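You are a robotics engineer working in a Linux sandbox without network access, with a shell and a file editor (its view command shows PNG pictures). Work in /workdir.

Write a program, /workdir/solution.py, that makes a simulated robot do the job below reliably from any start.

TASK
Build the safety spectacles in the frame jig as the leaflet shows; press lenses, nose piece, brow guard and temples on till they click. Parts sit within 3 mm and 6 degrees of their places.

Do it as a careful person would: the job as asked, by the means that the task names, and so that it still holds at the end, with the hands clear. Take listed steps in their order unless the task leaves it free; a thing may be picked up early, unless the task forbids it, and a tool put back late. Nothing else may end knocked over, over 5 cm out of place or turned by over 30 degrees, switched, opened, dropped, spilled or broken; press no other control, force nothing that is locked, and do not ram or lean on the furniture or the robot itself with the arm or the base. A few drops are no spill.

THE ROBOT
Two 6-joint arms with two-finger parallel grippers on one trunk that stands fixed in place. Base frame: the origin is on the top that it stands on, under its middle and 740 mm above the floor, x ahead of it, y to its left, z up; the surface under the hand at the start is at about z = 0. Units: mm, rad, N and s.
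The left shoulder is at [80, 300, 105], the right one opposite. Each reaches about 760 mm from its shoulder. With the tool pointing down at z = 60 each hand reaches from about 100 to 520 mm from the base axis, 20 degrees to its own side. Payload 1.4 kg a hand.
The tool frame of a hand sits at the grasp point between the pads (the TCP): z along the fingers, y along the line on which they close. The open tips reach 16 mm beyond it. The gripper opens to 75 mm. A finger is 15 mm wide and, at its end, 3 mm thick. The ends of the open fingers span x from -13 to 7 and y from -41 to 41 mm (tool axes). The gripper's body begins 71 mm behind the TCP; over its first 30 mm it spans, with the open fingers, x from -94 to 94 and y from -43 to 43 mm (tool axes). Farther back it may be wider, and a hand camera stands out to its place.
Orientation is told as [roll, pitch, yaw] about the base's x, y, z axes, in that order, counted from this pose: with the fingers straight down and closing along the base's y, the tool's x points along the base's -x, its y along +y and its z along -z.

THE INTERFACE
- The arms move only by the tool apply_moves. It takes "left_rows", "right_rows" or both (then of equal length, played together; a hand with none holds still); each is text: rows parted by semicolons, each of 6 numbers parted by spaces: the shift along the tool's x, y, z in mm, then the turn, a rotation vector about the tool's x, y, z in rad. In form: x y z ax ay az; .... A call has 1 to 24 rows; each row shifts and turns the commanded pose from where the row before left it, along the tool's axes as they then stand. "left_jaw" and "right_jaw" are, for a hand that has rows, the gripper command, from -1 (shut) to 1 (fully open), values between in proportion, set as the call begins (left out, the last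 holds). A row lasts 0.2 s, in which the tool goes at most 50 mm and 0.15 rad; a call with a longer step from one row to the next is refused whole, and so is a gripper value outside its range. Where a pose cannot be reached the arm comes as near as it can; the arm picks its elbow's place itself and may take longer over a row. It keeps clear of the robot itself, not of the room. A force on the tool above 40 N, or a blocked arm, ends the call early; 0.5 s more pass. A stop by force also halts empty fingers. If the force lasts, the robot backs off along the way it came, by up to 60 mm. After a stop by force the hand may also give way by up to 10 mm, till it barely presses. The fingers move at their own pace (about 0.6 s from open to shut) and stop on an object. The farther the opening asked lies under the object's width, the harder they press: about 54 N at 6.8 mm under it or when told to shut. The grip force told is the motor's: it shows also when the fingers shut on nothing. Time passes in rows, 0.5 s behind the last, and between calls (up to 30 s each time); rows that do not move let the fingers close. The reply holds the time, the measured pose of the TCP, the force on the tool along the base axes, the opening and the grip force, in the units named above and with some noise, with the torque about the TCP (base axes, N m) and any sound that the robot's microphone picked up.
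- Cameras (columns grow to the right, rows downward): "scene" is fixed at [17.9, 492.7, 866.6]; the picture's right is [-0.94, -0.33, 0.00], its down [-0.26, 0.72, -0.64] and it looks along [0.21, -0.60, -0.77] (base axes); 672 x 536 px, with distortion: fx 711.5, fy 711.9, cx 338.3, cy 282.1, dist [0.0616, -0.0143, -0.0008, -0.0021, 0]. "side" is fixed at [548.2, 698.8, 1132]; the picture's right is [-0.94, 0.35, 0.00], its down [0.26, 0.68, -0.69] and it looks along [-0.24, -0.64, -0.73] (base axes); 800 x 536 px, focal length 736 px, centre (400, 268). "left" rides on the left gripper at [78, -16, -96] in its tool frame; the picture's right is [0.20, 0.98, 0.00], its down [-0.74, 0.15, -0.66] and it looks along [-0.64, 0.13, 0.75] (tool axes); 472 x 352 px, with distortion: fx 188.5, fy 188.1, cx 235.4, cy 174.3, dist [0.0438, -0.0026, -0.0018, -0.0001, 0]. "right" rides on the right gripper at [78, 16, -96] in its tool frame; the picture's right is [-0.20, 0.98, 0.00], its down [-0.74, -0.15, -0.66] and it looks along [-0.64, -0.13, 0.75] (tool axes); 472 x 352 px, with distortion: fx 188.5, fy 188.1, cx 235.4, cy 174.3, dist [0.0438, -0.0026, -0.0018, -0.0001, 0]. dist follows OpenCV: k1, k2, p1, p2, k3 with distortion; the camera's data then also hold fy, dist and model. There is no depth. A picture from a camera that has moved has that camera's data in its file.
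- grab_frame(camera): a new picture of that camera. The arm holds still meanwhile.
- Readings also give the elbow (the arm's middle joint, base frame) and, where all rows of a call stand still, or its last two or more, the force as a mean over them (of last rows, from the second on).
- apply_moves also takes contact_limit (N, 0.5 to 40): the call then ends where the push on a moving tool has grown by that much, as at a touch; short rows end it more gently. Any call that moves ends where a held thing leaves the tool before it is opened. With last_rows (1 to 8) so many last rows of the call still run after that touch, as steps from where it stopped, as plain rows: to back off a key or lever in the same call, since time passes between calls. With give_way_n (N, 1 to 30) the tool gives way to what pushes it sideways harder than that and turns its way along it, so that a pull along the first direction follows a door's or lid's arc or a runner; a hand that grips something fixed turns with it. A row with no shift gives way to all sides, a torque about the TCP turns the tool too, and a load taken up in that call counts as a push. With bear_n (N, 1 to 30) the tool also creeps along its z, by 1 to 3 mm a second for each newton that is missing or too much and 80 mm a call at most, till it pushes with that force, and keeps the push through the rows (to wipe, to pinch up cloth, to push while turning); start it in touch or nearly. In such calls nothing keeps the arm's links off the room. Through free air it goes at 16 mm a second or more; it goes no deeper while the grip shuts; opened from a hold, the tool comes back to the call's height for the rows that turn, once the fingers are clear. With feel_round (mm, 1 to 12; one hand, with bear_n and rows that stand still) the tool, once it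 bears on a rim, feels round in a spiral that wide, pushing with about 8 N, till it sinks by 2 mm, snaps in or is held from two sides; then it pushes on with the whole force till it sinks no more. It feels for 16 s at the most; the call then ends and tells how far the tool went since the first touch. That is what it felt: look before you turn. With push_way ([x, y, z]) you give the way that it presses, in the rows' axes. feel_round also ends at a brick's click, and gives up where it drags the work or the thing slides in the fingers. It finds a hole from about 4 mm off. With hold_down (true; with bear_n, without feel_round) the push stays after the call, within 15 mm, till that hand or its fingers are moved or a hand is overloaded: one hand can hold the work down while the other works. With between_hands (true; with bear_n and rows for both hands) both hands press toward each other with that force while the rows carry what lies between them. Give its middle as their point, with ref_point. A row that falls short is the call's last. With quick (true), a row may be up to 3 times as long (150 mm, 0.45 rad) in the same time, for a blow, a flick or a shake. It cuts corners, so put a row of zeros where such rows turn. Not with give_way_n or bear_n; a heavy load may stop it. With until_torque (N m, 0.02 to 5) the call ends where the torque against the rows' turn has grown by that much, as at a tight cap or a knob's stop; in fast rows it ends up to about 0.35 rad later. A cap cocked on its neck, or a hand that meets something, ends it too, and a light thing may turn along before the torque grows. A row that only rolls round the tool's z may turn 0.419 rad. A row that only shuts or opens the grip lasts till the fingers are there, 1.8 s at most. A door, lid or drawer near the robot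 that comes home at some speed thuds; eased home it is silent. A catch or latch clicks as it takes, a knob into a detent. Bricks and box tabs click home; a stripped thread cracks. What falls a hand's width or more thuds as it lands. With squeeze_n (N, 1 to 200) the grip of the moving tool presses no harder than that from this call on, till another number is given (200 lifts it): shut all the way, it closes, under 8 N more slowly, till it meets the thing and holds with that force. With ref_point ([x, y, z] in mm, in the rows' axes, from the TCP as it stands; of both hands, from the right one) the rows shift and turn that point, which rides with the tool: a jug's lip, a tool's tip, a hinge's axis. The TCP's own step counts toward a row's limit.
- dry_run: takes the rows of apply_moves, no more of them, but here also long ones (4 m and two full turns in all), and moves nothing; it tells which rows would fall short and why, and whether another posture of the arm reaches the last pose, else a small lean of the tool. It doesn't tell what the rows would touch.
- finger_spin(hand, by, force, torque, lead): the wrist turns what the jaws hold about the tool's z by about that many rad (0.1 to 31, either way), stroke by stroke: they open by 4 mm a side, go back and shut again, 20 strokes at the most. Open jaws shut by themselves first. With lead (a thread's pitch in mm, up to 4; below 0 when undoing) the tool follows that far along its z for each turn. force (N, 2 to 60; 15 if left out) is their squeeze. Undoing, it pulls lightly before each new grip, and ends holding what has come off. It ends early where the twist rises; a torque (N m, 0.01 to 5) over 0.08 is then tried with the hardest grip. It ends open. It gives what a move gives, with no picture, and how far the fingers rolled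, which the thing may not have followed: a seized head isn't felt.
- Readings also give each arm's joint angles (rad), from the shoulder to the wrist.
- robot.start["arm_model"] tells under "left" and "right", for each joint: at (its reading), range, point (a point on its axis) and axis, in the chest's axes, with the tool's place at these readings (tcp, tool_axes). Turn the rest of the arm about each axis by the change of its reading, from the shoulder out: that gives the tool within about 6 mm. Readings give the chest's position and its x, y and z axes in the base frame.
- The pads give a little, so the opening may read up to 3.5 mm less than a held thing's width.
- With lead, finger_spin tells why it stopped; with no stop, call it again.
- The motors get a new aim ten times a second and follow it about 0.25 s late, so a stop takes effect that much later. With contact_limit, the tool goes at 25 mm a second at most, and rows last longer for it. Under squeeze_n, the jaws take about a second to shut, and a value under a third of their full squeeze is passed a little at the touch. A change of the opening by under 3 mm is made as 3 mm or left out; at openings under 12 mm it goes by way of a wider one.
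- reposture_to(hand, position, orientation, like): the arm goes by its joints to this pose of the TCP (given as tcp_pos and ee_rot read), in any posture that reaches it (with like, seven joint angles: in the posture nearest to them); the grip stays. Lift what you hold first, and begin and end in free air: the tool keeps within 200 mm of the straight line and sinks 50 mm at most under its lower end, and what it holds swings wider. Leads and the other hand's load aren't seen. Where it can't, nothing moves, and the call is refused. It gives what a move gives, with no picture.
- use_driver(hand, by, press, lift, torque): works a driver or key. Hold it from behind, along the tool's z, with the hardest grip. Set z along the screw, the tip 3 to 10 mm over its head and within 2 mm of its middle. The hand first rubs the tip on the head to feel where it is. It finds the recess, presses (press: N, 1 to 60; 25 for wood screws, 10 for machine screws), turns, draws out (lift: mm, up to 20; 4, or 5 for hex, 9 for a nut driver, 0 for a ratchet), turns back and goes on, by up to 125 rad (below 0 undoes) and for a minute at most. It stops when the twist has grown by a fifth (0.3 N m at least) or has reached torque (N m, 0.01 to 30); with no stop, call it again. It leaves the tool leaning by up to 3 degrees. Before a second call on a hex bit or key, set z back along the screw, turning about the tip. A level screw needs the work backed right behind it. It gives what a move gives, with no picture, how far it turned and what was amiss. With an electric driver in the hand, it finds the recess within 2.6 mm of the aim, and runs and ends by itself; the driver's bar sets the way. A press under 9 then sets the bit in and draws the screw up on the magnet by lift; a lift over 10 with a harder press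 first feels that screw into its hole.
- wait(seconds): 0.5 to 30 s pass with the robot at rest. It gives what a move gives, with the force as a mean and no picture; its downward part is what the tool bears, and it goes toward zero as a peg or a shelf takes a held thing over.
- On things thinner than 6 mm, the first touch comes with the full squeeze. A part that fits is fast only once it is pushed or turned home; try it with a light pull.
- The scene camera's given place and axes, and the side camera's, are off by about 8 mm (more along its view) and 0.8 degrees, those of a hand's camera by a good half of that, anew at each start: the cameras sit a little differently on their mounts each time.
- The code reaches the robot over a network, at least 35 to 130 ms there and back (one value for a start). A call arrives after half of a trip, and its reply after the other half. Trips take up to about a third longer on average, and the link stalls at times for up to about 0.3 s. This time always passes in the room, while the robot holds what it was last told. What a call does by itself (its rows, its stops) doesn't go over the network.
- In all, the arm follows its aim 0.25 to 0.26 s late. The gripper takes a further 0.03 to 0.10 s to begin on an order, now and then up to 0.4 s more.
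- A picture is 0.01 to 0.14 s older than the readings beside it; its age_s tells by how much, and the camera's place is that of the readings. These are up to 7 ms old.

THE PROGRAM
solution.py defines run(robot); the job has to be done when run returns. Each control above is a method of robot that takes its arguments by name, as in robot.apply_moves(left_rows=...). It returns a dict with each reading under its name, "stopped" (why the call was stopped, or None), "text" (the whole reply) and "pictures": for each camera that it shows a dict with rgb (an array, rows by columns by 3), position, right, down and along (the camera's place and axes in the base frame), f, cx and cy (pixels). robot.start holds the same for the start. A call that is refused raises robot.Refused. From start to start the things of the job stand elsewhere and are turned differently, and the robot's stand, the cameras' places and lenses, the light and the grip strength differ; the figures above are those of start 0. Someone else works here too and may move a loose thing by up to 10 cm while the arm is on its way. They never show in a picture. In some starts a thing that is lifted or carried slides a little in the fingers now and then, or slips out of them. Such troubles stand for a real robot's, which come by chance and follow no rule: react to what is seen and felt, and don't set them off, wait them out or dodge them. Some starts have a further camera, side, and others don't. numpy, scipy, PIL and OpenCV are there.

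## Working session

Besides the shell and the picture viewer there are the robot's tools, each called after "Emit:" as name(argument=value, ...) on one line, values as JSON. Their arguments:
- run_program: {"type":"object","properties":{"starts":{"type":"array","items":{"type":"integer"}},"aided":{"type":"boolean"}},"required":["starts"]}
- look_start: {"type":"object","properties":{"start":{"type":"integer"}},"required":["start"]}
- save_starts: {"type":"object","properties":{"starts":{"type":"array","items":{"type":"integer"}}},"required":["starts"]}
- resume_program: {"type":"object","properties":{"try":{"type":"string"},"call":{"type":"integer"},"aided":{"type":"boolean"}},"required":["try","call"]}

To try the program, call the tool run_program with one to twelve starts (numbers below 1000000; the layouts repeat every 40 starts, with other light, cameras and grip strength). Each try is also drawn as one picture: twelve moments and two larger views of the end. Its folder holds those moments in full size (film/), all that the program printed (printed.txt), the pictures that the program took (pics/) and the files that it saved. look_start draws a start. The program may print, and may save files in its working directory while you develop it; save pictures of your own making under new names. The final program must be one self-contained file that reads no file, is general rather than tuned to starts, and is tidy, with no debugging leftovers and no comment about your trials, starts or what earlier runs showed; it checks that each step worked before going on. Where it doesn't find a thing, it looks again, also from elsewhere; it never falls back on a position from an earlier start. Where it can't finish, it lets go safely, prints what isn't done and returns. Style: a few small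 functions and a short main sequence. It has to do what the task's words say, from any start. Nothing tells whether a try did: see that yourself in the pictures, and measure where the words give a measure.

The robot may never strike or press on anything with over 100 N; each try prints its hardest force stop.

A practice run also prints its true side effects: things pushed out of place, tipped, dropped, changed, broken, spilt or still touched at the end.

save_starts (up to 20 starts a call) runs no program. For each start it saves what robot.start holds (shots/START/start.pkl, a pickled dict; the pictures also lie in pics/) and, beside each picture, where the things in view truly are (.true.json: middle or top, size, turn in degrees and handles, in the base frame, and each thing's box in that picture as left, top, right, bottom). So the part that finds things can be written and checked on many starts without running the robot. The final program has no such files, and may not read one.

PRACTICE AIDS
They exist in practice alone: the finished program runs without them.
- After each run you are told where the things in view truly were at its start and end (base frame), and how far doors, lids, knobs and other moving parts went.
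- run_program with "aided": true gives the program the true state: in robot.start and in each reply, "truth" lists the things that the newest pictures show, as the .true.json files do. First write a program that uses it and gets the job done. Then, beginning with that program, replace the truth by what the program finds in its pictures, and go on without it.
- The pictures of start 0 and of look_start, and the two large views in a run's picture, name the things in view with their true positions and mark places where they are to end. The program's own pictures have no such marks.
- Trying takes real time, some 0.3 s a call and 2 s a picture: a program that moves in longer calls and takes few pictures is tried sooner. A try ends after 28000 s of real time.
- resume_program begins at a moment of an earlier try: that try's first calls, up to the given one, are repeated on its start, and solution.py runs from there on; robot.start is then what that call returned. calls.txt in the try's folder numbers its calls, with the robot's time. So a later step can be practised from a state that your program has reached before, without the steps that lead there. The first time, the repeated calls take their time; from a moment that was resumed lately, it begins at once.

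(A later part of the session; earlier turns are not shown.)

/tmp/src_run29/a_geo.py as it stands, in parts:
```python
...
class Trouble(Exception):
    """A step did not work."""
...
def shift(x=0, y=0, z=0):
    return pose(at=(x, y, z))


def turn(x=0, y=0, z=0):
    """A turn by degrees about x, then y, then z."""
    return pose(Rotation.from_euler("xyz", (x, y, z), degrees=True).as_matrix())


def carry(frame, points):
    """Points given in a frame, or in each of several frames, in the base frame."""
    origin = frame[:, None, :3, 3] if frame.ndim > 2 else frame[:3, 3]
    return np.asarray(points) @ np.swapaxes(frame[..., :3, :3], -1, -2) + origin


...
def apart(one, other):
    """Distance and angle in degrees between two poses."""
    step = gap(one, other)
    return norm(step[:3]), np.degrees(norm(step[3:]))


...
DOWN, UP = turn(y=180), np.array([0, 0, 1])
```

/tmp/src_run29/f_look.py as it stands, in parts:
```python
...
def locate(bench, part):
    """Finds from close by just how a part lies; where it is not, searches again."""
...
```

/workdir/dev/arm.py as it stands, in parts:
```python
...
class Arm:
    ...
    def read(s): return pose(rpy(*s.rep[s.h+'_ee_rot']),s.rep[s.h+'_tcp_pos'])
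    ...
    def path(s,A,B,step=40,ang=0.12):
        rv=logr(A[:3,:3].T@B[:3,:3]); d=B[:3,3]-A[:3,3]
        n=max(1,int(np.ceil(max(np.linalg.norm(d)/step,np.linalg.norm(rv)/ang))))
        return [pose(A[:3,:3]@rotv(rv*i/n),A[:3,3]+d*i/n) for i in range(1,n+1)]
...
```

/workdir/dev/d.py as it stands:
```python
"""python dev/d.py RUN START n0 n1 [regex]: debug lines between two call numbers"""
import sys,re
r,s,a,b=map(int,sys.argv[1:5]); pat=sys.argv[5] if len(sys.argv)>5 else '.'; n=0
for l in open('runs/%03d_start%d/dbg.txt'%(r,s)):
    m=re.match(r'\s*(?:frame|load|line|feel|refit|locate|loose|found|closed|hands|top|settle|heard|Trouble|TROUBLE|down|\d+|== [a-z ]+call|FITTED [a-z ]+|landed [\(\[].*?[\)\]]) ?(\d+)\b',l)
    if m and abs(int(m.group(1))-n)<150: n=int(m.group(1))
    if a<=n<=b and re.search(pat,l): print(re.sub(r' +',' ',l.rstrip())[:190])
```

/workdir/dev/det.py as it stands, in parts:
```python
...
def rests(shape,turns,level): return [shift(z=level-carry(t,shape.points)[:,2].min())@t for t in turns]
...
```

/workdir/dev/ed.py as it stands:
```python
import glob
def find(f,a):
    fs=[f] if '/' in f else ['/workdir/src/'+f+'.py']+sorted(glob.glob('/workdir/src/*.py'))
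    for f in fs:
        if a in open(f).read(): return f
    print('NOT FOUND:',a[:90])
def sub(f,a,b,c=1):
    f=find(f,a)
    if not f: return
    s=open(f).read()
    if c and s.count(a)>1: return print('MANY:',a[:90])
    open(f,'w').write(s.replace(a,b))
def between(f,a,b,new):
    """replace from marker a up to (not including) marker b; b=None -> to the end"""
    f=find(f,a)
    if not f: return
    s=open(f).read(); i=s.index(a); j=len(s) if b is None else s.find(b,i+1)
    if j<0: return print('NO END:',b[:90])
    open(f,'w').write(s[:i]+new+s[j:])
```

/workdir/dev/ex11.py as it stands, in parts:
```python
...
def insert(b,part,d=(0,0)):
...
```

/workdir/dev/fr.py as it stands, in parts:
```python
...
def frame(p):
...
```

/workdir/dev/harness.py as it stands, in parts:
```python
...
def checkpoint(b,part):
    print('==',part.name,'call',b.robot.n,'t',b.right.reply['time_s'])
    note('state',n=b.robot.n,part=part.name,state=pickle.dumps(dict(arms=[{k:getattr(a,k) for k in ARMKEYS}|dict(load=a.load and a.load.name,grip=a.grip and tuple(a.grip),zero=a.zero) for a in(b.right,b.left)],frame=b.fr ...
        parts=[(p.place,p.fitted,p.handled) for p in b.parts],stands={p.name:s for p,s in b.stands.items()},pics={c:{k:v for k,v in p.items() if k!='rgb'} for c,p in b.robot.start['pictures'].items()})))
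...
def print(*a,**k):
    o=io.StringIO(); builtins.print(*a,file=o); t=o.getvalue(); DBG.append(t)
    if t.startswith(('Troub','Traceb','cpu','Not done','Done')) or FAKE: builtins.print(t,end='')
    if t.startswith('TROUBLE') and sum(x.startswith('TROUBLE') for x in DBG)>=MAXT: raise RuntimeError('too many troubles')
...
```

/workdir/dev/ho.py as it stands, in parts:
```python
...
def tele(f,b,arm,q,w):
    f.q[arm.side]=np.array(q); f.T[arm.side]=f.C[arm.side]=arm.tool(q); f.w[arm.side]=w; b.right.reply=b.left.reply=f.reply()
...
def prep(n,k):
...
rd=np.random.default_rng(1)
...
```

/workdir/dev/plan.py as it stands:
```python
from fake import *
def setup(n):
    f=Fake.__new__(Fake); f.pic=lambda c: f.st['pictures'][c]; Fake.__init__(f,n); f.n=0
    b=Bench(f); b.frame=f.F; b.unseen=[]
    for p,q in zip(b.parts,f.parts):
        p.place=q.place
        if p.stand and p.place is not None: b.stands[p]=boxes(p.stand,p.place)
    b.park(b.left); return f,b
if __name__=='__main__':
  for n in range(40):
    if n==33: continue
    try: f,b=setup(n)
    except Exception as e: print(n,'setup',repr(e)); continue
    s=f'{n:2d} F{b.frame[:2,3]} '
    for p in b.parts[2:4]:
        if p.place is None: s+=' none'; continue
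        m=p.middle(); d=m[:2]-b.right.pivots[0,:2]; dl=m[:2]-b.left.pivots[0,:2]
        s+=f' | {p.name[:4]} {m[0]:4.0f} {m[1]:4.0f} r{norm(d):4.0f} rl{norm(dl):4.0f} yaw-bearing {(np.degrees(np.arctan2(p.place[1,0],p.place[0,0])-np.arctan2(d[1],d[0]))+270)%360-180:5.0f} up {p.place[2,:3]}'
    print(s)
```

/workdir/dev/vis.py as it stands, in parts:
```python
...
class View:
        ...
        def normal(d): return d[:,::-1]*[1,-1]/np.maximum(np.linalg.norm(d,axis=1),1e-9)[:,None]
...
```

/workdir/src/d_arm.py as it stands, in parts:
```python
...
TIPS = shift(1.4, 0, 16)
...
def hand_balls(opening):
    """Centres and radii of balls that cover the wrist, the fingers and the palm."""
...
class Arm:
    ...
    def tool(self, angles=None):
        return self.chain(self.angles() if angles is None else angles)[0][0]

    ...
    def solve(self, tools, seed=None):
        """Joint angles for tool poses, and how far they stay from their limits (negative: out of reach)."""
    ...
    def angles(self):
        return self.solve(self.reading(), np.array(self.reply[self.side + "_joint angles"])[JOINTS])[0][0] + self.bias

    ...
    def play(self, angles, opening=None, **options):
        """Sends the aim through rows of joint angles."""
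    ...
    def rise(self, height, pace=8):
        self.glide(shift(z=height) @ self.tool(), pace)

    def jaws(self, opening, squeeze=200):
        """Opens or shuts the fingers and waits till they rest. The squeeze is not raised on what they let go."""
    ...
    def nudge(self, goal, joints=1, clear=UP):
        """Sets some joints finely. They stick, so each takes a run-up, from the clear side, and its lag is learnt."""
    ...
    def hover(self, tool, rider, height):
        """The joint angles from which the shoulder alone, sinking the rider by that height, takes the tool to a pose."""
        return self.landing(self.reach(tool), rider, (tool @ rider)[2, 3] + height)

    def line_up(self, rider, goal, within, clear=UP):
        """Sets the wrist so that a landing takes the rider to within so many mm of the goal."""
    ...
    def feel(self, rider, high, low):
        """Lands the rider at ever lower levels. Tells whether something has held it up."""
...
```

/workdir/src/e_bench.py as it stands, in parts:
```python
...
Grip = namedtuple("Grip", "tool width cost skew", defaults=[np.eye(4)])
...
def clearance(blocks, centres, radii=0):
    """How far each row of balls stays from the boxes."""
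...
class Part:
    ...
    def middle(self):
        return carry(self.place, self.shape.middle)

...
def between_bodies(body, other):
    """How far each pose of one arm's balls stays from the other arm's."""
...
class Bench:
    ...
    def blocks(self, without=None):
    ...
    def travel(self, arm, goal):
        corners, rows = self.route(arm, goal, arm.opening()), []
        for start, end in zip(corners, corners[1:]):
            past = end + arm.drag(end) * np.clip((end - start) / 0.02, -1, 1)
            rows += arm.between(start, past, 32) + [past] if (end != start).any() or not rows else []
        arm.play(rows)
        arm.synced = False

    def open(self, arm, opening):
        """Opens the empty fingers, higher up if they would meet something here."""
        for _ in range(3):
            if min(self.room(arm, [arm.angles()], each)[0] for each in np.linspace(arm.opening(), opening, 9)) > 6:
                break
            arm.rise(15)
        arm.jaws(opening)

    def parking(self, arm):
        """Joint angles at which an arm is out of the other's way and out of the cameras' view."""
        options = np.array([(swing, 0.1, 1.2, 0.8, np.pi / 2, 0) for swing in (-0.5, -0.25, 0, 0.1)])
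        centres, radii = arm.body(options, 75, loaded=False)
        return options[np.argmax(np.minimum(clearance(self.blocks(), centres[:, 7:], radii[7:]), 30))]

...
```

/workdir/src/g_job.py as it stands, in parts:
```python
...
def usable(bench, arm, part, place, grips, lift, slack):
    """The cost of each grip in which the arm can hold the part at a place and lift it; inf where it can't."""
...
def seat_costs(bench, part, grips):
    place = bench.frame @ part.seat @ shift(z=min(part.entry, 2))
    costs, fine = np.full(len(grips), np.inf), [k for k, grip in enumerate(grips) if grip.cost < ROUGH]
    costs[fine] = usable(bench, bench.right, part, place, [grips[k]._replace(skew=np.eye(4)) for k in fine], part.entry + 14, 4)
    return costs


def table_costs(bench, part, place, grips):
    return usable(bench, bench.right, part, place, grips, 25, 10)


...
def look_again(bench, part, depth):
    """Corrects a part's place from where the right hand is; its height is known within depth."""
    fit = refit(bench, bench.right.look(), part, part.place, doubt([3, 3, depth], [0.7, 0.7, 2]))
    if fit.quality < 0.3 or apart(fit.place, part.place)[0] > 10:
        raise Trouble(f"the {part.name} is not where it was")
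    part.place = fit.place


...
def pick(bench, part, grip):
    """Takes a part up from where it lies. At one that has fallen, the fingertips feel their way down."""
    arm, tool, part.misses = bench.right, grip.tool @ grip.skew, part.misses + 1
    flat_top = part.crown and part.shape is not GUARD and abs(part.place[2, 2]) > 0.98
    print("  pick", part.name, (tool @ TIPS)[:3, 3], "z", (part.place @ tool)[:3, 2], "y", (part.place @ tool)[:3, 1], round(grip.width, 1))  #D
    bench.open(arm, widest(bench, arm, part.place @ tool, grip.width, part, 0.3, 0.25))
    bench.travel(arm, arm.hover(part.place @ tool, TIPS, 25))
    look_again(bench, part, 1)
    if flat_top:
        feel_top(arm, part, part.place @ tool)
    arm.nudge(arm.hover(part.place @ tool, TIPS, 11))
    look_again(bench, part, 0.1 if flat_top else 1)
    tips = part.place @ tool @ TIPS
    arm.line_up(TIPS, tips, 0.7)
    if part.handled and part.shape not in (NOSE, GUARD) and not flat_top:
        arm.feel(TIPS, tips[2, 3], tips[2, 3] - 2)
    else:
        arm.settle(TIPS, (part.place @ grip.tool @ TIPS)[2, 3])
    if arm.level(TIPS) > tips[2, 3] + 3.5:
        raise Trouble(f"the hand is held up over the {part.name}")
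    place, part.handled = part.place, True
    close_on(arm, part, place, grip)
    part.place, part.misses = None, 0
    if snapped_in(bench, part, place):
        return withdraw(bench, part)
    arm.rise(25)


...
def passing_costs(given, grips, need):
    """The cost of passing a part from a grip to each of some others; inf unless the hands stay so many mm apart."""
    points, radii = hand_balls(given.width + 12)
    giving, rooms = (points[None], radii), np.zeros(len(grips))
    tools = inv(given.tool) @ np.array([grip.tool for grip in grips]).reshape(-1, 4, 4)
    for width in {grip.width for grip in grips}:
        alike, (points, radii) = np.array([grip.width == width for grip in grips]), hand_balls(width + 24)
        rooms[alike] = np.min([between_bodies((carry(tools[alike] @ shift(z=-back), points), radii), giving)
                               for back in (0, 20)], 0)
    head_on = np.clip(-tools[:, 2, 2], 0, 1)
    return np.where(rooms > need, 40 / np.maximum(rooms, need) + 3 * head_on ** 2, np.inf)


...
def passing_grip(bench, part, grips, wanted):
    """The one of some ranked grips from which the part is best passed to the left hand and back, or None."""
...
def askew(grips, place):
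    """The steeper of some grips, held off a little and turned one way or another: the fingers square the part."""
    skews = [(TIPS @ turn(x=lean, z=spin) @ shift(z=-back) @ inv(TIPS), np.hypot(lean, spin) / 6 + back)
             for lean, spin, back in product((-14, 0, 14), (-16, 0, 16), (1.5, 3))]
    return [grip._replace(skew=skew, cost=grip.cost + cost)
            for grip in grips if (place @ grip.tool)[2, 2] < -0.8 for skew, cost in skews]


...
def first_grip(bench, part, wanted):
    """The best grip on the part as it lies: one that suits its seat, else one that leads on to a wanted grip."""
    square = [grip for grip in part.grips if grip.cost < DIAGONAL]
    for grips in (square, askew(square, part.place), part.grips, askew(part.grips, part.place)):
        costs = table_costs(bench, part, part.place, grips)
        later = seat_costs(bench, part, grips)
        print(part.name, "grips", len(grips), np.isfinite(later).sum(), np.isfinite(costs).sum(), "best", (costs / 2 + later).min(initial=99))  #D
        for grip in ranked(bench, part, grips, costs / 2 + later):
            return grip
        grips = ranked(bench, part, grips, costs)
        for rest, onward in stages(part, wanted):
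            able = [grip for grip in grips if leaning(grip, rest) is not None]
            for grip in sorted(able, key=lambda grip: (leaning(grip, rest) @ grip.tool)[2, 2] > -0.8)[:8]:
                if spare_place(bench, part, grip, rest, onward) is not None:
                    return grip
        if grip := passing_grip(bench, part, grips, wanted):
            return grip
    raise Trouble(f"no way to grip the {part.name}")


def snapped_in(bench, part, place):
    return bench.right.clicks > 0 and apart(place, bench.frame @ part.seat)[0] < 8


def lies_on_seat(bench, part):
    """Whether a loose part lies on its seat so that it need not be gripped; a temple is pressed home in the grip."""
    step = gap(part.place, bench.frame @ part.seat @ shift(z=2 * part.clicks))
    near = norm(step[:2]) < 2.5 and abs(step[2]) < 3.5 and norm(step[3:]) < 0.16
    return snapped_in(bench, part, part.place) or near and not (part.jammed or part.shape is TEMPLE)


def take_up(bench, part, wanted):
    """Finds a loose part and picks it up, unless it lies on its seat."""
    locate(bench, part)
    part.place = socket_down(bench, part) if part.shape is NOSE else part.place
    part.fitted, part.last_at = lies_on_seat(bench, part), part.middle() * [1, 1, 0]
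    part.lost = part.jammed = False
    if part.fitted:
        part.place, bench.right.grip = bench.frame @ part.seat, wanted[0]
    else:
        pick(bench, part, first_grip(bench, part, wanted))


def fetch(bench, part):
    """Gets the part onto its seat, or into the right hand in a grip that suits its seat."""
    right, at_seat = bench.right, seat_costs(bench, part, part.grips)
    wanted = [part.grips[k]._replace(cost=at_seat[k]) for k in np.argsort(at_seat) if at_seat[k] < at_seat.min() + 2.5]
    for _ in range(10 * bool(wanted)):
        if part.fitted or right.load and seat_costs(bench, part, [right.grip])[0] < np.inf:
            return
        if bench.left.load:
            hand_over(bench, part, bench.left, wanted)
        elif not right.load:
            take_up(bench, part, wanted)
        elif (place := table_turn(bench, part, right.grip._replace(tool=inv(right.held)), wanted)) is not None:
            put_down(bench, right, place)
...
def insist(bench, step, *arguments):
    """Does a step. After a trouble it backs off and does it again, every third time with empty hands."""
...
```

View /workdir/v/s.png

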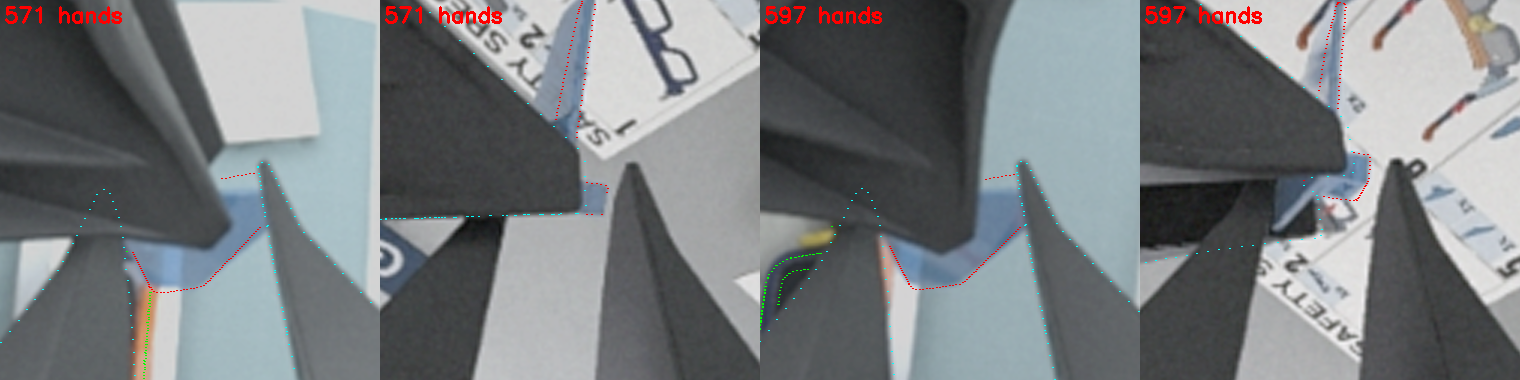

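```bash
cd /workdir; cat > /tmp/e.py <<'E'
import sys; sys.path.insert(0,'/workdir/dev')
from ed import *
between('g_job','''    points, radii = hand_balls(given.width + 12)
    giving, rooms''','''    head_on = np.clip''','''    points, radii = (np.concatenate(each) for each in zip(hand_balls(given.width), hand_balls(given.width + 12)))
    giving, rooms = (points[None], radii), np.full(len(grips), np.inf)
    tools = inv(given.tool) @ np.array([grip.tool for grip in grips]).reshape(-1, 4, 4)
    for width, (slack, back) in product({grip.width for grip in grips}, ((24, 20), (24, 0), (0, 0))):
        alike, (points, radii) = np.array([grip.width == width for grip in grips]), hand_balls(width + slack)
        room = between_bodies((carry(tools[alike] @ shift(z=-back), points), radii), giving)
        rooms[alike] = np.minimum(rooms[alike], room)
''')
sub('g_job','''    if fit.quality < 0.3 or apart(fit.place, part.place)[0] > 10:''','''    if fit.qualities.max() < 0.3 or apart(fit.place, part.place)[0] > 10:''')
sub('g_job','''    part.lost = part.jammed = False
''','''    part.lost = False
''')
sub('g_job','''    part.place, part.misses = None, 0
''','''    part.place, part.misses, part.jammed = None, 0, False
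''')
E
python /tmp/e.py; cat dev/ho.py; python dev/d.py 029 39 490 610 '^(?!.*(feel|frame|load))' | cut -c1-200
```

```text
"""offline statistics of the hand-over plans: python dev/ho.py START part-index rounds"""
from plan import *
import time, L as S
def tele(f,b,arm,q,w):
    f.q[arm.side]=np.array(q); f.T[arm.side]=f.C[arm.side]=arm.tool(q); f.w[arm.side]=w; b.right.reply=b.left.reply=f.reply()
def desc(g): t=g.tool@TIPS; return '%s z%.0f dir%s'%('X' if abs(g.tool[0,1])>.9 else 'Y' if abs(g.tool[1,1])>.9 else 'Z',t[2,3],g.tool[:3,2].round(1))+' x%s'%g.tool[:3,0].round(1)
def prep(n,k):
    f,b=setup(n)
    for p in b.parts[:k]: p.place=b.frame@p.seat; p.fitted=True
    p=b.parts[k]; p.handled=True; p.place=None
    def travel(arm,goal): b.route(arm,goal,arm.opening()); tele(f,b,arm,goal,arm.opening())
    b.travel=travel; b.open=lambda arm,w: tele(f,b,arm,arm.angles(),w)
    S.sight_hands=lambda *a:None
    for a in (b.right,b.left):
        def glide(tool,pace=8,a=a):
            q,sp=a.solve(tool,a.angles())
            if sp[0]<-.02: print('   glide short',a.side,sp)
            tele(f,b,a,q[0],a.opening())
        a.glide=glide
    def close_on(arm,part,place,grip):
        held=slid(inv(arm.tool())@place,rd.normal(0,[2,0,2,0,.02,0])); tele(f,b,arm,arm.angles(),grip.width); arm.load,arm.grip,arm.held=part,grip,held
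    def let_go(b,arm): arm.load=None; tele(f,b,arm,arm.angles(),arm.opening()+18)
    S.close_on,S.let_go=close_on,let_go
    return f,b,p
rd=np.random.default_rng(1)
if __name__=='__main__':
    n,k,R=map(int,sys.argv[1:4]); f,b,p=prep(n,k); at=seat_costs(b,p,p.grips); wanted=S.wanted_grips(b,p) if hasattr(S,'wanted_grips') else [p.grips[j]._replace(cost=at[j]) for j in np.argsort(at) if at[j]<at.min()+2.5]
    for r in range(R):
        for a in (b.right,b.left): a.load=None; tele(f,b,a,b.parking(a),30)
        p.place=None; p.place=next(free_places(b,b.right,p,p.rests[-1-r%len(p.rests)])); t=time.time(); s='%d %s '%(r%len(p.rests),p.middle().round())
        try:
            g=first_grip(b,p,wanted); s+=desc(g)
            if seat_costs(b,p,[g])[0]<np.inf: print('OK ',s,'direct'); continue
            tele(f,b,b.right,b.right.reach(p.place@g.tool),g.width); S.close_on(b.right,p,p.place,g); p.place=None; b.right.glide(shift(z=25)@b.right.tool())
            for giver in (b.right,b.left):
                hand_over(b,p,giver,wanted); s+=' -> '+desc(giver.other.grip)
            print('OK ',s,'%.0fs'%(time.time()-t))
        except Trouble as e: print('BAD',s,e,'%.0fs'%(time.time()-t))
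 18 490 [-0.36 0.46 9.69] F [-0.5, -0.3, 17.7] w 0.0
 heard 491 snap
 22 491 [-0.65 0.42 9.02] F [-0.3, 0.5, 21.3] w 0.0
 26 492 [-0.85 0.15 6.48] F [-0.2, 0.5, 24.5] w 0.0
FITTED brow guard 494
== right shield call 494 t 739.9
locate 496 right shield 0.95/0.027/173 0.95/0.064/174 0.94/0.085/174 0.93/0.097/170 0.22/0.102/36
 refit 496 right shield [ 0.32 -0.29 0.82 0.2 -0.34 0. ] 0.95 [176 92] -0.02
 refit 496 right shield [-1.27 -1.63 0.85 0.19 -0.35 -0.43] 0.95 [176 93] -0.02
locate 496 left shield 0.81/0.038/130 0.89/0.069/144 0.89/0.099/144 0.56/0.084/110 0.55/0.107/109
 refit 496 left shield [ 0.1 -0.61 0.25 1.56 0.49 -0.2 ] 0.89 [143 43] -0.16
 refit 496 left shield [-0.35 -4.08 0.09 0.01 -0.07 0.94] 0.08 [13 82] 0.03
right shield grips 425 16 26 best 4.037747451417886
 pick right shield [ 5. -2. 26.] z [ 0.34 0.07 -0.94] y [-0.2 0.98 0. ] 1.6
 refit 500 right shield [ 1.53 0.92 0.29 -0.22 0.09 1.42] 0.85 [147 147] 0.21
 refit 503 right shield [ 0.08 0.29 0.14 -0.34 0.14 -0.49] 0.73 [136 168] 0.39
 line 505 2 [-1.62 1.6 -0.78] [-0.01 0.61 -0.69] [ 2. -0. -1. 0. 2. -4.] [-2. -3. -1. -0. 0. -1.]
 settle 506 -1.25
 closed 508 right 1.1 miss [ 0.86 -0.21 0.98 -0.76 0.54 -0.48]
Trouble 511: right arm: the right shield has slipped out.
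Setback: right arm: the right shield has slipped out.
found 513 right shield [ 283.38 -565.38 6.72] 0.75 0.022
locate 517 right shield 0.74/0.019/141 0.66/0.015/162 0.72/0.056/135 0.60/0.065/146 0.18/0.068/41
 loose 520 right shield 2 [ 282.41 -565.25 11.99] [-0.99 0.05 -0.15] [0.77 0.19 0.99 0.25] [191, 195, 197] [287, 284, 279, 269, 126, 74, 27]
right shield grips 425 16 0 best 99.0
right shield grips 900 0 0 best 99.0
right shield grips 425 16 0 best 99.0
right shield grips 900 0 0 best 99.0
Trouble 520: no way to grip the right shield.
Setback: no way to grip the right shield.
locate 524 right shield 0.81/0.019/126 0.65/0.026/109 0.57/0.065/97 0.16/0.059/36 0.15/0.061/34
 loose 527 right shield 2 [ 281.27 -565.62 13.51] [-0.98 0.07 -0.17] [0.98 0.24 0.93 0.57] [275, 272, 102] [338, 330, 266, 121, 109, 69, 55]
right shield grips 425 16 0 best 99.0
right shield grips 900 0 0 best 99.0
right shield grips 425 16 0 best 99.0
right shield grips 900 0 0 best 99.0
Trouble 527: no way to grip the right shield.
Setback: no way to grip the right shield.
locate 534 right shield 0.84/0.015/163 0.56/0.019/94 0.45/0.048/81 0.45/0.056/86 0.37/0.060/66
 loose 537 right shield 2 [ 280.5 -565.1 13.29] [-0.98 0.06 -0.17] [0.97 0.34 0.92 0.51] [267, 269, 171] [365, 365, 318, 195, 89, 61, 58]
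right shield grips 425 16 0 best 99.0
right shield grips 900 0 0 best 99.0
right shield grips 425 16 0 best 99.0
right shield grips 900 0 0 best 99.0
Trouble 537: no way to grip the right shield.
Setback: no way to grip the right shield.
locate 541 right shield 0.77/0.030/120 0.80/0.066/124 0.58/0.024/98 0.60/0.072/101 0.55/0.071/94
 loose 544 right shield 2 [ 280.48 -564.46 13.49] [-0.98 0.07 -0.16] [0.97 0.24 0.95 0.42] [226, 229, 95] [324, 322, 291, 182, 119, 103, 100]
right shield grips 425 16 0 best 99.0
right shield grips 900 0 0 best 99.0
right shield grips 425 16 0 best 99.0
right shield grips 900 0 0 best 99.0
Trouble 544: no way to grip the right shield.
Setback: no way to grip the right shield.
locate 548 right shield 0.69/0.024/115 0.66/0.020/111 0.50/0.041/112 0.44/0.044/70 0.45/0.046/70 0.14/0.078/2 0.13/0.081/2 0.10/0.106/2 0.10/0.110/2 0.08/0.115/1
 loose 552 right shield 2 [ 281.97 -566.86 10.41] [-0.99 0.04 -0.16] [0.98 0.44 0.97 0.23] [213, 220, 207] [343, 336, 334, 168, 136, 104, 92]
right shield grips 425 16 0 best 99.0
right shield grips 900 0 0 best 99.0
right shield grips 425 16 0 best 99.0
right shield grips 900 0 0 best 99.0
Trouble 552: no way to grip the right shield.
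Setback: no way to grip the right shield.
locate 559 right shield 0.79/0.080/122 0.72/0.045/111 0.55/0.041/76 0.42/0.077/70 0.22/0.071/12 0.15/0.061/26 0.16/0.069/13
 loose 562 right shield 2 [ 281.82 -566.8 12.07] [-0.99 0.04 -0.1 ] [0.82 0.72 0.94 0.26] [320, 320, 95] [344, 343, 340, 336, 138, 91, 58]
right shield grips 425 16 0 best 99.0
right shield grips 936 0 4 best 99.0
 pick right shield [-0.3 0. 2.05] z [ 0.28 -0.3 -0.91] y [ 0.6 0.79 -0.08] 11.7
 refit 566 right shield [ 0.28 2.44 0.05 0.83 0.65 -0.63] 0.75 [117 59] 0.01
 refit 569 right shield [-1.04 -0. -0.01 0.46 -0.01 0.18] 0.71 [106 79] 0.42
 line 571 2 [-0.83 1.68 0.05] [0.08 0.5 0.04] [ 3. -2. -1. 3. 2. -2.] [-2. -4. -2. 2. 0. 1.]
 closed 575 right 11.1 miss [ 1.61 -0.09 0.49 0.44 0.23 -16.02]
Trouble 577: right arm: dropped right shield at [ 279.87 -542.29 13.93].
Setback: right arm: dropped right shield at [ 279.87 -542.29 13.93].
found 580 right shield [ 289.74 -566.3 0.2 ] 0.83 0.02
locate 584 right shield 0.95/0.026/203 0.95/0.060/207 0.59/0.017/99 0.49/0.055/117 0.34/0.065/76
 loose 587 right shield 2 [ 289.76 -566.99 11.06] [-0.98 0.12 -0.12] [0.98 0.46 0.97 0.25] [291, 288, 307] [369, 364, 359, 225, 180, 110, 61]
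right shield grips 425 16 0 best 99.0
right shield grips 900 0 2 best 99.0
 pick right shield [-0.3 0. 2.05] z [ 0.38 -0.15 -0.91] y [0.39 0.92 0.01] 11.7
 refit 592 right shield [-1.96 1.27 -0.9 -0.14 -0.59 0.03] 0.86 [139 56] 0.11
 refit 595 right shield [ 0.06 -1.19 -0.2 0.04 -0.19 -0.2 ] 0.78 [118 60] 0.1
 line 596 1 [ 0.47 -0.73 -0.39] [-0.47 0.29 -0.41] [ 3. -2. -1. 3. 3. -1.] [-2. -4. -1. 2. -0. 1.]
 closed 600 right 11.3 miss [ 1.81 0.41 0.83 -0.07 0.43 -16.41]
 pass left [ 5. -27. 7.] z [0. 1. 0.] x [-0. -0. 1.] [4.92]
 heard 602 thud
Trouble 603: right arm: the right shield has slipped out.
Setback: right arm: the right shield has slipped out.
== left shield call 604 t 1007.4
locate 607 left shield 0.99/0.020/161 0.99/0.051/162 0.99/0.072/161 0.99/0.076/160 0.99/0.102/160
 refit 607 left shield [ 0.2 -1.16 2.32 -0.11 0.25 -0.04] 0.99 [159 50] 1.11
 refit 607 left shield [-3.4 -0.84 2.29 -0.1 0.24 -0.83] 0.99 [159 50] 1.11
left shield grips 425 16 63 best 1.4081034840759175
 pick left shield [-5. -2. 26.] z [-0. -0. -1.] y [-0.22 0.97 -0. ] 1.6
```

```bash
cd /workdir; cat dev/plan.py | head -40; cat > dev/ng.py <<'E'
"""offline: share of fallen poses with no first grip: python dev/ng.py part-index rounds START.."""
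from ho import *
import builtins
k,R=map(int,sys.argv[1:3]); S.print=lambda *a,**kw:None; tot=bad=0
for n in map(int,sys.argv[3:]):
    f,b=setup(n); home=b.parts[k].middle()
    f,b,p=prep(n,k); at=seat_costs(b,p,p.grips); wanted=[p.grips[j]._replace(cost=at[j]) for j in np.argsort(at) if at[j]<at.min()+2.5]
    for a in (b.right,b.left): a.load=None; tele(f,b,a,b.parking(a),30)
    seat=(b.frame@p.seat)[:3,3]
    for r in range(R):
        while True:
            u=rd.uniform(); c=home+(seat-home)*(0 if u<.3 else 1 if u>.7 else rd.uniform())+rd.normal(0,35,3); rest=p.rests[rd.integers(len(p.rests))]
            if k in(4,5) and rest[2,2]>.9: continue
            T=turn(z=rd.uniform(0,360))@rest; T=shift(*(c-carry(T,p.shape.middle))*[1,1,0])@T; p.place=None; bl=b.blocks(p); bl=[x for x in bl if x[1][:2].min()<1000]
            ok=[z for z in (0,8) if clearance(bl,carry(shift(z=z+.3)@T,p.shape.points[::4]))>0]
            if ok: break
        p.place=shift(z=ok[0])@T; t=time.time(); tot+=1
        try: g=first_grip(b,p,wanted)
        except Trouble as e:
            bad+=1; msg=''
            if hasattr(S,'drag_plan'): msg=S.drag_plan(b,p) is not None
            print('BAD',n,carry(inv(b.frame),p.middle()).round(),p.place[2,:3].round(1),'%.0fs'%(time.time()-t),msg,flush=True)
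print('part',k,'bad',bad,'of',tot)
E
cd dev && cd .. && (timeout 550 python dev/ng.py 4 10 39 3 22 9 > /tmp/a.txt 2>&1 & timeout 550 python dev/ng.py 6 8 39 3 22 9 > /tmp/b.txt 2>&1; wait); cat /tmp/a.txt /tmp/b.txt | cut -c1-150
```

```text
from fake import *
def setup(n):
    f=Fake.__new__(Fake); f.pic=lambda c: f.st['pictures'][c]; Fake.__init__(f,n); f.n=0
    b=Bench(f); b.frame=f.F; b.unseen=[]
    for p,q in zip(b.parts,f.parts):
        p.place=q.place
        if p.stand and p.place is not None: b.stands[p]=boxes(p.stand,p.place)
    b.park(b.left); return f,b
if __name__=='__main__':
  for n in range(40):
    if n==33: continue
    try: f,b=setup(n)
    except Exception as e: print(n,'setup',repr(e)); continue
    s=f'{n:2d} F{b.frame[:2,3]} '
    for p in b.parts[2:4]:
        if p.place is None: s+=' none'; continue
        m=p.middle(); d=m[:2]-b.right.pivots[0,:2]; dl=m[:2]-b.left.pivots[0,:2]
        s+=f' | {p.name[:4]} {m[0]:4.0f} {m[1]:4.0f} r{norm(d):4.0f} rl{norm(dl):4.0f} yaw-bearing {(np.degrees(np.arctan2(p.place[1,0],p.place[0,0])-np.arctan2(d[1],d[0]))+270)%360-180:5.0f} up {p.place[2,:3]}'
    print(s)
BAD 39 [230. -79.   8.] [ 1.   0.2 -0.2] 5s 
BAD 39 [155. -38.  13.] [-1.  0.  0.] 16s 
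BAD 3 [168.  11.  13.] [-1.  0.  0.] 7s 
BAD 3 [208.  37.   8.] [ 1.   0.2 -0.2] 4s 
BAD 3 [180. -14.   8.] [ 1.   0.2 -0.2] 18s 
BAD 22 [261.  30.  13.] [-1.  0.  0.] 8s 
BAD 22 [288. -12.  13.] [-1.  0.  0.] 10s 
BAD 22 [282.  -5.   8.] [ 1.   0.2 -0.2] 16s 
part 4 bad 8 of 40
part 6 bad 0 of 32
```

```bash
cd /workdir; (for k in 0 2; do timeout 280 python dev/ng.py $k 8 39 3 22 9; done > /tmp/a.txt 2>&1 & for k in 3 5; do timeout 280 python dev/ng.py $k 8 39 3 22 9; done > /tmp/b.txt 2>&1; wait); cat /tmp/a.txt /tmp/b.txt | cut -c1-150; cat src/b_shapes.py | sed -n 60,150p
```

```text
part 0 bad 0 of 32
part 2 bad 0 of 32
BAD 22 [275. -34.  13.] [1. 0. 0.] 28s 
BAD 9 [ 140. -228.   -0.] [-1.   0.2 -0.2] 2s 
part 5 bad 2 of 32


class Shape:
    """Solids, points along their edges, their paint, and the shapes that show in a picture from above and below."""

    def __init__(self, solids, paint=None, spacing=1.5, marks=(), faces=None):
        self.solids, self.paint, self.faces = solids, paint, faces or [[self, *marks]] * 2
        pairs = [pair for solid in solids for pair in solid]
        starts = np.vstack([np.vstack([a, b, a]) for a, b in pairs])
        edges = np.vstack([np.vstack([np.roll(a, -1, 0), np.roll(b, -1, 0), b]) for a, b in pairs]) - starts
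        lengths = norm(edges, axis=1)
        counts = np.maximum(1, np.round(lengths / spacing)).astype(int)
        along = np.concatenate([(np.arange(n) + 0.5) / n for n in counts])
        self.points = np.repeat(starts, counts, 0) + np.repeat(edges, counts, 0) * along[:, None]
        self.directions = np.repeat(edges / lengths[:, None], counts, 0)
        self.low, self.high = starts.min(0), starts.max(0)
        self.middle, self.size = (self.low + self.high) / 2, norm(self.high - self.low)

    def shown(self, place, view):
        return self.faces[int((inv(place) @ view.camera)[2, 3] < 0)]


FRAME_TOP = 26.85


def frame_solids():
    half = rounded([(0, -0.8), (9.1, -0.8), (15.9, -25), (59.7, -25), (62.4, 6.2), (73.7, 6.2), (73.7, 25), (0, 25)],
                   [0, 0, 13, 13, 0, 0, 0, 0])[1:-1]
    outline = np.vstack([half, half[::-1] * [-1, 1]])
    corners = np.array([(11.5, 13.2), (20.4, -18.9), (54.2, -18.9), (56.9, 13.2)])
    opening = rounded(corners, 6.9)
    seat = rounded((corners - corners.mean(0)) * 1.13 + corners.mean(0), 8.9)
    side = [prism(oblong(64.5, 73.7, 6.2, 25), 26.8, 30), prism(oblong(66, 72, 9, 21), 35.2, 37.5),
            prism(rounded(oblong(28.3, 31.7, 19.3, 22.7), 1.6, 1), 26.8, 32)]
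    return [prism(outline, 22, 24.2, [opening, opening * [-1, 1]]),
            prism(outline, 24.2, FRAME_TOP, [seat, seat * [-1, 1]])] + side + mirrored(side)


def lens_shape(side):
    outline = rounded([(-26, 18), (-16.2, -17.8), (21, -17.8), (24, 18)], 8.8) * [side, 1]
    label = Shape([prism(oblong(7.1, 17.1, 3.1, 13.1) * [side, 1], 6.1, 6.11)], WHITE, 0.8)
    top, bottom = (Shape([prism(outline, level, level + 0.01)], BLACK) for level in (5.8, 0.2))
    return Shape([prism(outline, 0, 6)], BLACK, faces=[[top, label], [bottom]])


def nose_solids():
    leg = [prism(strip((4.54, -4.3), (9.95, -20.3), 3), 0, 12)]
    return [prism(rounded(oblong(-6, 6, -6.2, 6), 0.8, 2), 0, 12)] + leg + mirrored(leg)


def guard_solids():
    lengths = (np.linspace(start, start + 26, 4) for start in (-52, -26, 0, 26))
    return [prism(np.vstack([np.c_[x, 12.3 + 6.7 * (x / 52) ** 2], [(x[-1], 0), (x[0], 0)]]), -4, 4, axes=(0, 2, 1))
            for x in lengths]


def shield_shape(side):
    plate = rounded([(6.9, 0), (6.9, 42), (-8.9, 42), (-34.2, 13.8), (-34.2, 0)], [0, 3, 3, 3, 0], 2)
    collar = prism(oblong(-3.3, 4.2, -5.85, 5.85) * [side, 1], 0, 5.6)
    return Shape([prism(plate, 4.2 * side, 5.8 * side, axes=(2, 0, 1)), collar], SKY, 1, marks=[Shape([collar], SKY, 0.4)])


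def temple_solids():
    sideways = (2, 0, 1)
    return [prism(oblong(-3.1, 3.1, -5.7, 5.7), 0, 14),
            prism(np.array([(-5.6, 14), (5.6, 14), (3.1, 76), (-3.1, 76)]), -2.1, 2.1, axes=sideways),
            prism(oblong(-3.6, 3.6, 76, 94), -2.8, 2.8, axes=sideways),
            prism(strip((-1.4, 93), (-16.9, 118), 7.7), -2.8, 2.8, axes=sideways)]


def finger_solids(opening):
    """Both fingers in the tool frame: at each z their far and near x, inner y, and near and far outer y."""
    levels = [(16, -4.2, 6.8, 0, 2.45, 1.3), (0, -17.9, 7, 0, 5.2, 4.2),
              (-12, -28.4, 7.3, 0.7, 7.2, 6), (-58, -72, 7.8, 3.6, 26, 19.5)]
    loops = [np.array([(far, inner, z), (near, inner, z), (near, outer, z), (far, rear, z)]) + (0, opening / 2, 0)
             for z, far, near, inner, outer, rear in levels]
    finger = [[[a, b]] for a, b in zip(loops, loops[1:])]
    return finger + mirrored(finger, 1)


def palm_solids(opening):
    return [prism(oblong(-92, 9, -26 - opening / 2, 26 + opening / 2), -74, -58),
            prism(oblong(-42, 42, -43, 43), -105, -70)]


FRAME = Shape(frame_solids(), NAVY)
RIGHT_LENS, LEFT_LENS = lens_shape(1), lens_shape(-1)
NOSE = Shape(nose_solids(), YELLOW, 1)
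GUARD = Shape(guard_solids(), ORANGE)
RIGHT_SHIELD, LEFT_SHIELD = shield_shape(1), shield_shape(-1)
TEMPLE = Shape(temple_solids(), NAVY_AND_ORANGE, 1, marks=[Shape(temple_solids()[2:], ORANGE, 1)])
```

```bash
cd /workdir; python - <<'E'
s=open('dev/ng.py').read()
s=s.replace("bad+=1; msg=''","bad+=1; c=table_costs(b,p,p.place,p.grips); ask=askew(p.grips,p.place); c2=table_costs(b,p,p.place,ask); msg=str(sorted({(round(g.width),) for g,x in zip(p.grips,c) if x<99}))+str(sorted({(round(g.width),) for g,x in zip(ask,c2) if x<99}))")
s=s.replace("msg=S.drag_plan(b,p) is not None","msg+=str(S.drag_plan(b,p) is not None)")
open('dev/ng.py','w').write(s)
E
(timeout 550 python dev/ng.py 4 10 39 3 22 9 > /tmp/a.txt 2>&1 & timeout 550 python dev/ng.py 5 12 1 2 26 36 > /tmp/b.txt 2>&1; wait); cat /tmp/a.txt /tmp/b.txt | cut -c1-150
```

```text
BAD 39 [230. -79.   8.] [ 1.   0.2 -0.2] 8s [][]
BAD 39 [155. -38.  13.] [-1.  0.  0.] 22s [][(6,), (42,)]
BAD 3 [168.  11.  13.] [-1.  0.  0.] 11s [][]
BAD 3 [208.  37.   8.] [ 1.   0.2 -0.2] 6s [][]
BAD 3 [180. -14.   8.] [ 1.   0.2 -0.2] 19s [][(41,), (42,)]
BAD 22 [261.  30.  13.] [-1.  0.  0.] 11s [][]
BAD 22 [288. -12.  13.] [-1.  0.  0.] 12s [][]
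BAD 22 [282.  -5.   8.] [ 1.   0.2 -0.2] 14s [][(41,)]
part 4 bad 8 of 40
BAD 1 [ 190. -217.    8.] [-1.   0.2 -0.2] 16s [][(41,)]
BAD 36 [ 196. -164.    5.] [1. 0. 0.] 25s [(12,)][(6,), (12,)]
part 5 bad 2 of 48
```

```bash
cd /workdir; ls dev; grep -l "restore(" dev/*.py; cat dev/build.py; sed -n 510,516p runs/029_start39/calls.txt | cut -c1-150; head -3 runs/029_start39/calls.txt | cut -c1-150
```

```text
L.py
an10.py
an8.py
an9.py
arm.py
ba.py
ba2.py
base.py
build.py
c0.pkl
c0.py
cal.pkl
cal.py
cal2.py
cal3.py
cal4.pkl
cal4.py
cal5.py
calls.py
cmp.py
col.pkl
col.py
d.py
det.py
dry.py
ed.py
ex1.py
ex10.py
ex11.py
ex12.py
ex13.py
ex14.py
ex15.py
ex16.py
ex2.py
ex3.py
ex4.py
ex5.py
ex6.py
ex7.py
ex8.py
ex9.py
fake.py
fg.pkl
fg0.py
fg1.py
fg2.pkl
fg2.py
fr.pkl
fr.py
fr2.pkl
fr3.pkl
geo.py
harness.py
ho.py
kd.pkl
kd.py
kd2.py
kin.py
lb.py
lb2.py
lb3.py
lo.py
lp.py
mont.py
ms.py
ng.py
nz.py
on.py
plan.py
plan2.py
plan3.py
plot.py
q.py
q2.py
resume.py
rp.py
sag.pkl
sag.py
sag2.py
sh1.pkl
sh1.py
sh2.py
sh3.pkl
sh3.py
show.py
sl.py
sn.py
stiff.py
sv.py
tr.py
tt.py
vis.py
dev/harness.py
dev/resume.py
import sys,glob,re
src=''.join(open(f).read() for f in sorted(glob.glob('src/*.py')))
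if sys.argv[1:]==['final']:
    src='\n'.join(l for l in src.split('\n') if not l.endswith('#D'))
else:
    src+='\n'+open('dev/harness.py').read()+''.join(open(f'dev/{a}.py').read() for a in sys.argv[1:])
open('solution.py','w').write(src)
510 769.1 s apply_moves
511 769.9 s reposture_to
512 772.8 s apply_moves
513 772.8 s grab_frame
514 775.2 s reposture_to
515 780.5 s apply_moves
516 783.9 s apply_moves
1 1.5 s reposture_to
2 2.7 s apply_moves
3 2.7 s grab_frame
```

```bash
cd /workdir; cat dev/resume.py; cat > /tmp/e.py <<'E'
import sys; sys.path.insert(0,'/workdir/dev')
from ed import *
between('g_job','''        if grip := passing_grip(bench, part, grips, wanted):''','''def snapped_in''','''        if grip := passing_grip(bench, part, grips, wanted):
            return grip
    return None


def drag_plan(bench, part):
    """How the shut fingertips could touch a part and drag it to where it can be gripped in more ways; or None."""
    def along(way):
        return [shift(*way * share) @ part.place for share in (1, 0.6, 0.3, 0)]

    def grips_after(way):
        return np.isfinite(table_costs(bench, part, along(way)[0], part.grips)).sum() * bench.dice.uniform(1, 2)

    top = inv(part.place) @ shift(*(part.place @ part.grips[0].tool @ TIPS)[:3, 3] + UP)
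    touches = [Grip(top @ turn(z=yaw) @ turn(y=pitch) @ DOWN @ inv(TIPS), 0, 0)
               for yaw, pitch in product(range(0, 360, 15), (-30, -15, 0, 15, 30))]
    ways = [carry(turn(z=yaw), (length, 0, 0)) for yaw, length in product(range(0, 360, 30), (35, 70))]
    ways = [way for way in ways if clearance(bench.blocks(part), carry(np.array(along(way)[:3]), part.shape.points) + 3 * UP).min() > 0]
    for way in sorted(ways, key=grips_after, reverse=True):
        costs = sum(usable(bench, bench.right, part, place, touches, 25, 0) for place in along(way))
        if costs.min() < np.inf:
            return touches[np.argmin(costs)].tool, way
    return None


def drag_out(bench, part):
    """Drags a part away from where it can't be gripped."""
    arm, (touch, way) = bench.right, drag_plan(bench, part) or (None, None)
    if touch is None:
        raise Trouble(f"no way to grip the {part.name}")
    print("  drag", way, (part.place @ touch)[:3, 2])  #D
    arm.jaws(0)
    bench.travel(arm, arm.hover(part.place @ touch, TIPS, 20))
    look_again(bench, part, 1)
    arm.nudge(arm.hover(part.place @ touch, TIPS, 14))
    tips, part.handled = part.place @ touch @ TIPS, True
    arm.line_up(TIPS, tips, 1)
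    arm.feel(TIPS, tips[2, 3] + 6, tips[2, 3] - 4)
    arm.play(arm.solve([shift(*way * t) @ arm.tool() for t in np.linspace(0, 1, 16)], arm.angles())[0], bear_n=3)
    part.place, arm.synced = shift(*(arm.tool() @ TIPS - tips)[:2, 3]) @ part.place, False
    arm.rise(25)


''')
sub('g_job','''    """The best grip on the part as it lies: one that suits its seat, else one that leads on to a wanted grip."""''','''    """The best grip on the part as it lies: one that suits its seat, else one that leads on to a wanted one, or None."""''')
sub('g_job','''    else:
        pick(bench, part, first_grip(bench, part, wanted))
''','''    elif grip := first_grip(bench, part, wanted):
        pick(bench, part, grip)
    else:
        drag_out(bench, part)
''')
E
python /tmp/e.py; sed -i 's/try: g=first_grip(b,p,wanted)/try:\n            g=first_grip(b,p,wanted)\n            if g is None: raise Trouble()/; s/msg+=str(S.drag_plan(b,p) is not None)/t=time.time(); dp=S.drag_plan(b,p); msg+=str(dp and dp[1].round()); dp and setattr(p,"place",shift(*dp[1])@p.place); msg+=" then %s"%(first_grip(b,p,wanted) is not None)/' dev/ng.py; grep -n "def shift" -A4 src/a_geo.py; grep -n "def carry" -A6 src/a_geo.py; (timeout 550 python dev/ng.py 4 10 39 3 22 9 > /tmp/a.txt 2>&1 & timeout 550 python dev/ng.py 5 12 1 2 26 36 > /tmp/b.txt 2>&1; wait); cat /tmp/a.txt /tmp/b.txt | cut -c1-150
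```

```text
"""python dev/resume.py RUN START PART [extra..] -> solution.py that goes on from that checkpoint"""
from L import *
L=log(int(sys.argv[1]),int(sys.argv[2])); e=[e for e in notes(L,'state') if e['part']==sys.argv[3]][0]
os.system('python dev/build.py '+' '.join(sys.argv[4:]))
open('solution.py','a').write(f'''
def main(robot):
    b=restore(robot,{e['state']!r}); robot.n={e['n']}
    if 'experiment' in globals(): return experiment(b)
    for part in b.parts[[p.name for p in b.parts].index({e['part']!r}):]:
        checkpoint(b,part); b.right.clicks=0; insist(b,mount,part)
''')
print('resume at call',e['n'])
31:def shift(x=0, y=0, z=0):
32-    return pose(at=(x, y, z))
33-
34-
35-def turn(x=0, y=0, z=0):
40:def carry(frame, points):
41-    """Points given in a frame, or in each of several frames, in the base frame."""
42-    origin = frame[:, None, :3, 3] if frame.ndim > 2 else frame[:3, 3]
43-    return np.asarray(points) @ np.swapaxes(frame[..., :3, :3], -1, -2) + origin
44-
45-
46-def twist(frame, step):
BAD 39 [230. -79.   8.] [ 1.   0.2 -0.2] 32s [][]None then False
BAD 39 [ 95. -73.  13.] [-1.  0.  0.] 16s [][(6,), (42,)][-35.  61.   0.] then True
BAD 3 [168.  11.  13.] [-1.  0.  0.] 37s [][]None then False
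BAD 3 [269.   2.   8.] [ 1.   0.2 -0.2] 17s [][][-35. -61.   0.] then True
BAD 3 [120. -49.   8.] [ 1.   0.2 -0.2] 10s [][(41,), (42,)][-35.  61.   0.] then True
BAD 22 [230.  12.  13.] [-1.  0.  0.] 32s [][][-17.  30.   0.] then False
BAD 22 [288. -12.  13.] [-1.  0.  0.] 41s [][]None then False
BAD 22 [212.  -5.   8.] [ 1.   0.2 -0.2] 41s [][(41,)][ 0. 70.  0.] then True
BAD 1 [ 260. -217.    8.] [-1.   0.2 -0.2] 28s [][(41,)][ -0. -70.   0.] then False
BAD 36 [ 196. -164.    5.] [1. 0. 0.] 39s [(12,)][(6,), (12,)]None then False
part 5 bad 2 of 48
```

```bash
cd /workdir; cat > /tmp/e.py <<'E'
import sys; sys.path.insert(0,'/workdir/dev')
from ed import *
between('g_job','''    touches = [Grip(top @''','''    for way in sorted(ways''','''    touches = [Grip(top @ turn(z=yaw) @ turn(x=roll, y=pitch) @ DOWN @ inv(TIPS), 0, 0)
               for yaw, roll, pitch in product(range(0, 360, 20), (-25, 0, 25), (-50, -25, 0, 25, 50))]
    costs = usable(bench, bench.right, part, part.place, touches, 25, 0)
    touches = [touches[k] for k in np.argsort(costs)[:30] if costs[k] < np.inf]
    ways = [carry(turn(z=yaw), (length, 0, 0)) for yaw, length in product(range(0, 360, 30), (35, 70))] * bool(touches)
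    ways = [way for way in ways if clearance(bench.blocks(part), carry(np.array(along(way)[:3]), part.shape.points) + 3 * UP).min() > 0]
    print("  drag options", np.isfinite(costs).sum(), len(ways))  #D
''')
sub('g_job','''    arm.play(arm.solve([shift(*way * t) @ arm.tool() for t in np.linspace(0, 1, 16)], arm.angles())[0], bear_n=3)
    part.place, arm.synced = shift(*(arm.tool() @ TIPS - tips)[:2, 3]) @ part.place, False
''','''    arm.play(arm.solve([shift(*way * share - 8 * UP) @ arm.tool() for share in np.linspace(0, 1.1, 16)], arm.angles())[0])
    part.place = shift(*(arm.tool() @ TIPS - tips)[:2, 3]) @ part.place
''')
E
python /tmp/e.py; sed -i 's/S.print=lambda \*a,\*\*kw:None/S.print=lambda *a,**kw:builtins.print(*a) if "drag" in str(a[0]) else None/' dev/ng.py;  (timeout 570 python dev/ng.py 4 10 39 3 > /tmp/a.txt 2>&1 & timeout 570 python dev/ng.py 4 12 22 36 > /tmp/b.txt 2>&1; wait); cat /tmp/a.txt /tmp/b.txt | cut -c1-150
```

```text
  drag options 14 13
BAD 39 [ 195. -139.    8.] [ 1.   0.2 -0.2] 17s [][][-61.  35.   0.] then True
  drag options 19 17
BAD 39 [120. -99.  13.] [-1.  0.  0.] 12s [][(6,), (42,)][-61.  35.   0.] then True
  drag options 11 14
BAD 3 [168. -59.  13.] [-1.  0.  0.] 14s [][][-70.   0.   0.] then True
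  drag options 5 17
BAD 3 [243. -23.   8.] [ 1.   0.2 -0.2] 9s [][][-61. -35.   0.] then True
  drag options 24 17
BAD 3 [120. -49.   8.] [ 1.   0.2 -0.2] 10s [][(41,), (42,)][-35.  61.   0.] then True
part 4 bad 5 of 20
  drag options 14 11
BAD 22 [167.  27.   8.] [ 1.   0.2 -0.2] 16s [][][ 0. 70.  0.] then True
  drag options 7 15
BAD 36 [133. -46.  13.] [-1.  0.  0.] 13s [][(42,)][-35.  61.   0.] then True
  drag options 2 17
BAD 36 [234. -20.   8.] [ 1.   0.2 -0.2] 17s [][(41,)][-35.   0.   0.] then False
  drag options 34 16
BAD 36 [ 99. -83.  13.] [-1.  0.  0.] 7s [(6,), (12,)][(6,), (12,), (41,), (42,)][-61.  35.   0.] then True
  drag options 12 15
BAD 36 [170. -65.   8.] [ 1.   0.2 -0.2] 8s [][(41,)][-61.  35.   0.] then True
part 4 bad 5 of 24
```

```bash
cd /workdir; cat > dev/ex17.py <<'E'
def experiment(b):
    p=b.parts[4]; p.place=None; p.handled=p.lost=True; p.last_at=np.array([270,-520,0.]); b.robot.n=512
    locate(b,p); drag_out(b,p)
    checkpoint(b,p); b.right.clicks=0; insist(b,mount,p); print('Done')
E
python dev/resume.py 29 39 "right shield" ex17
```

```text
resume at call 494
```

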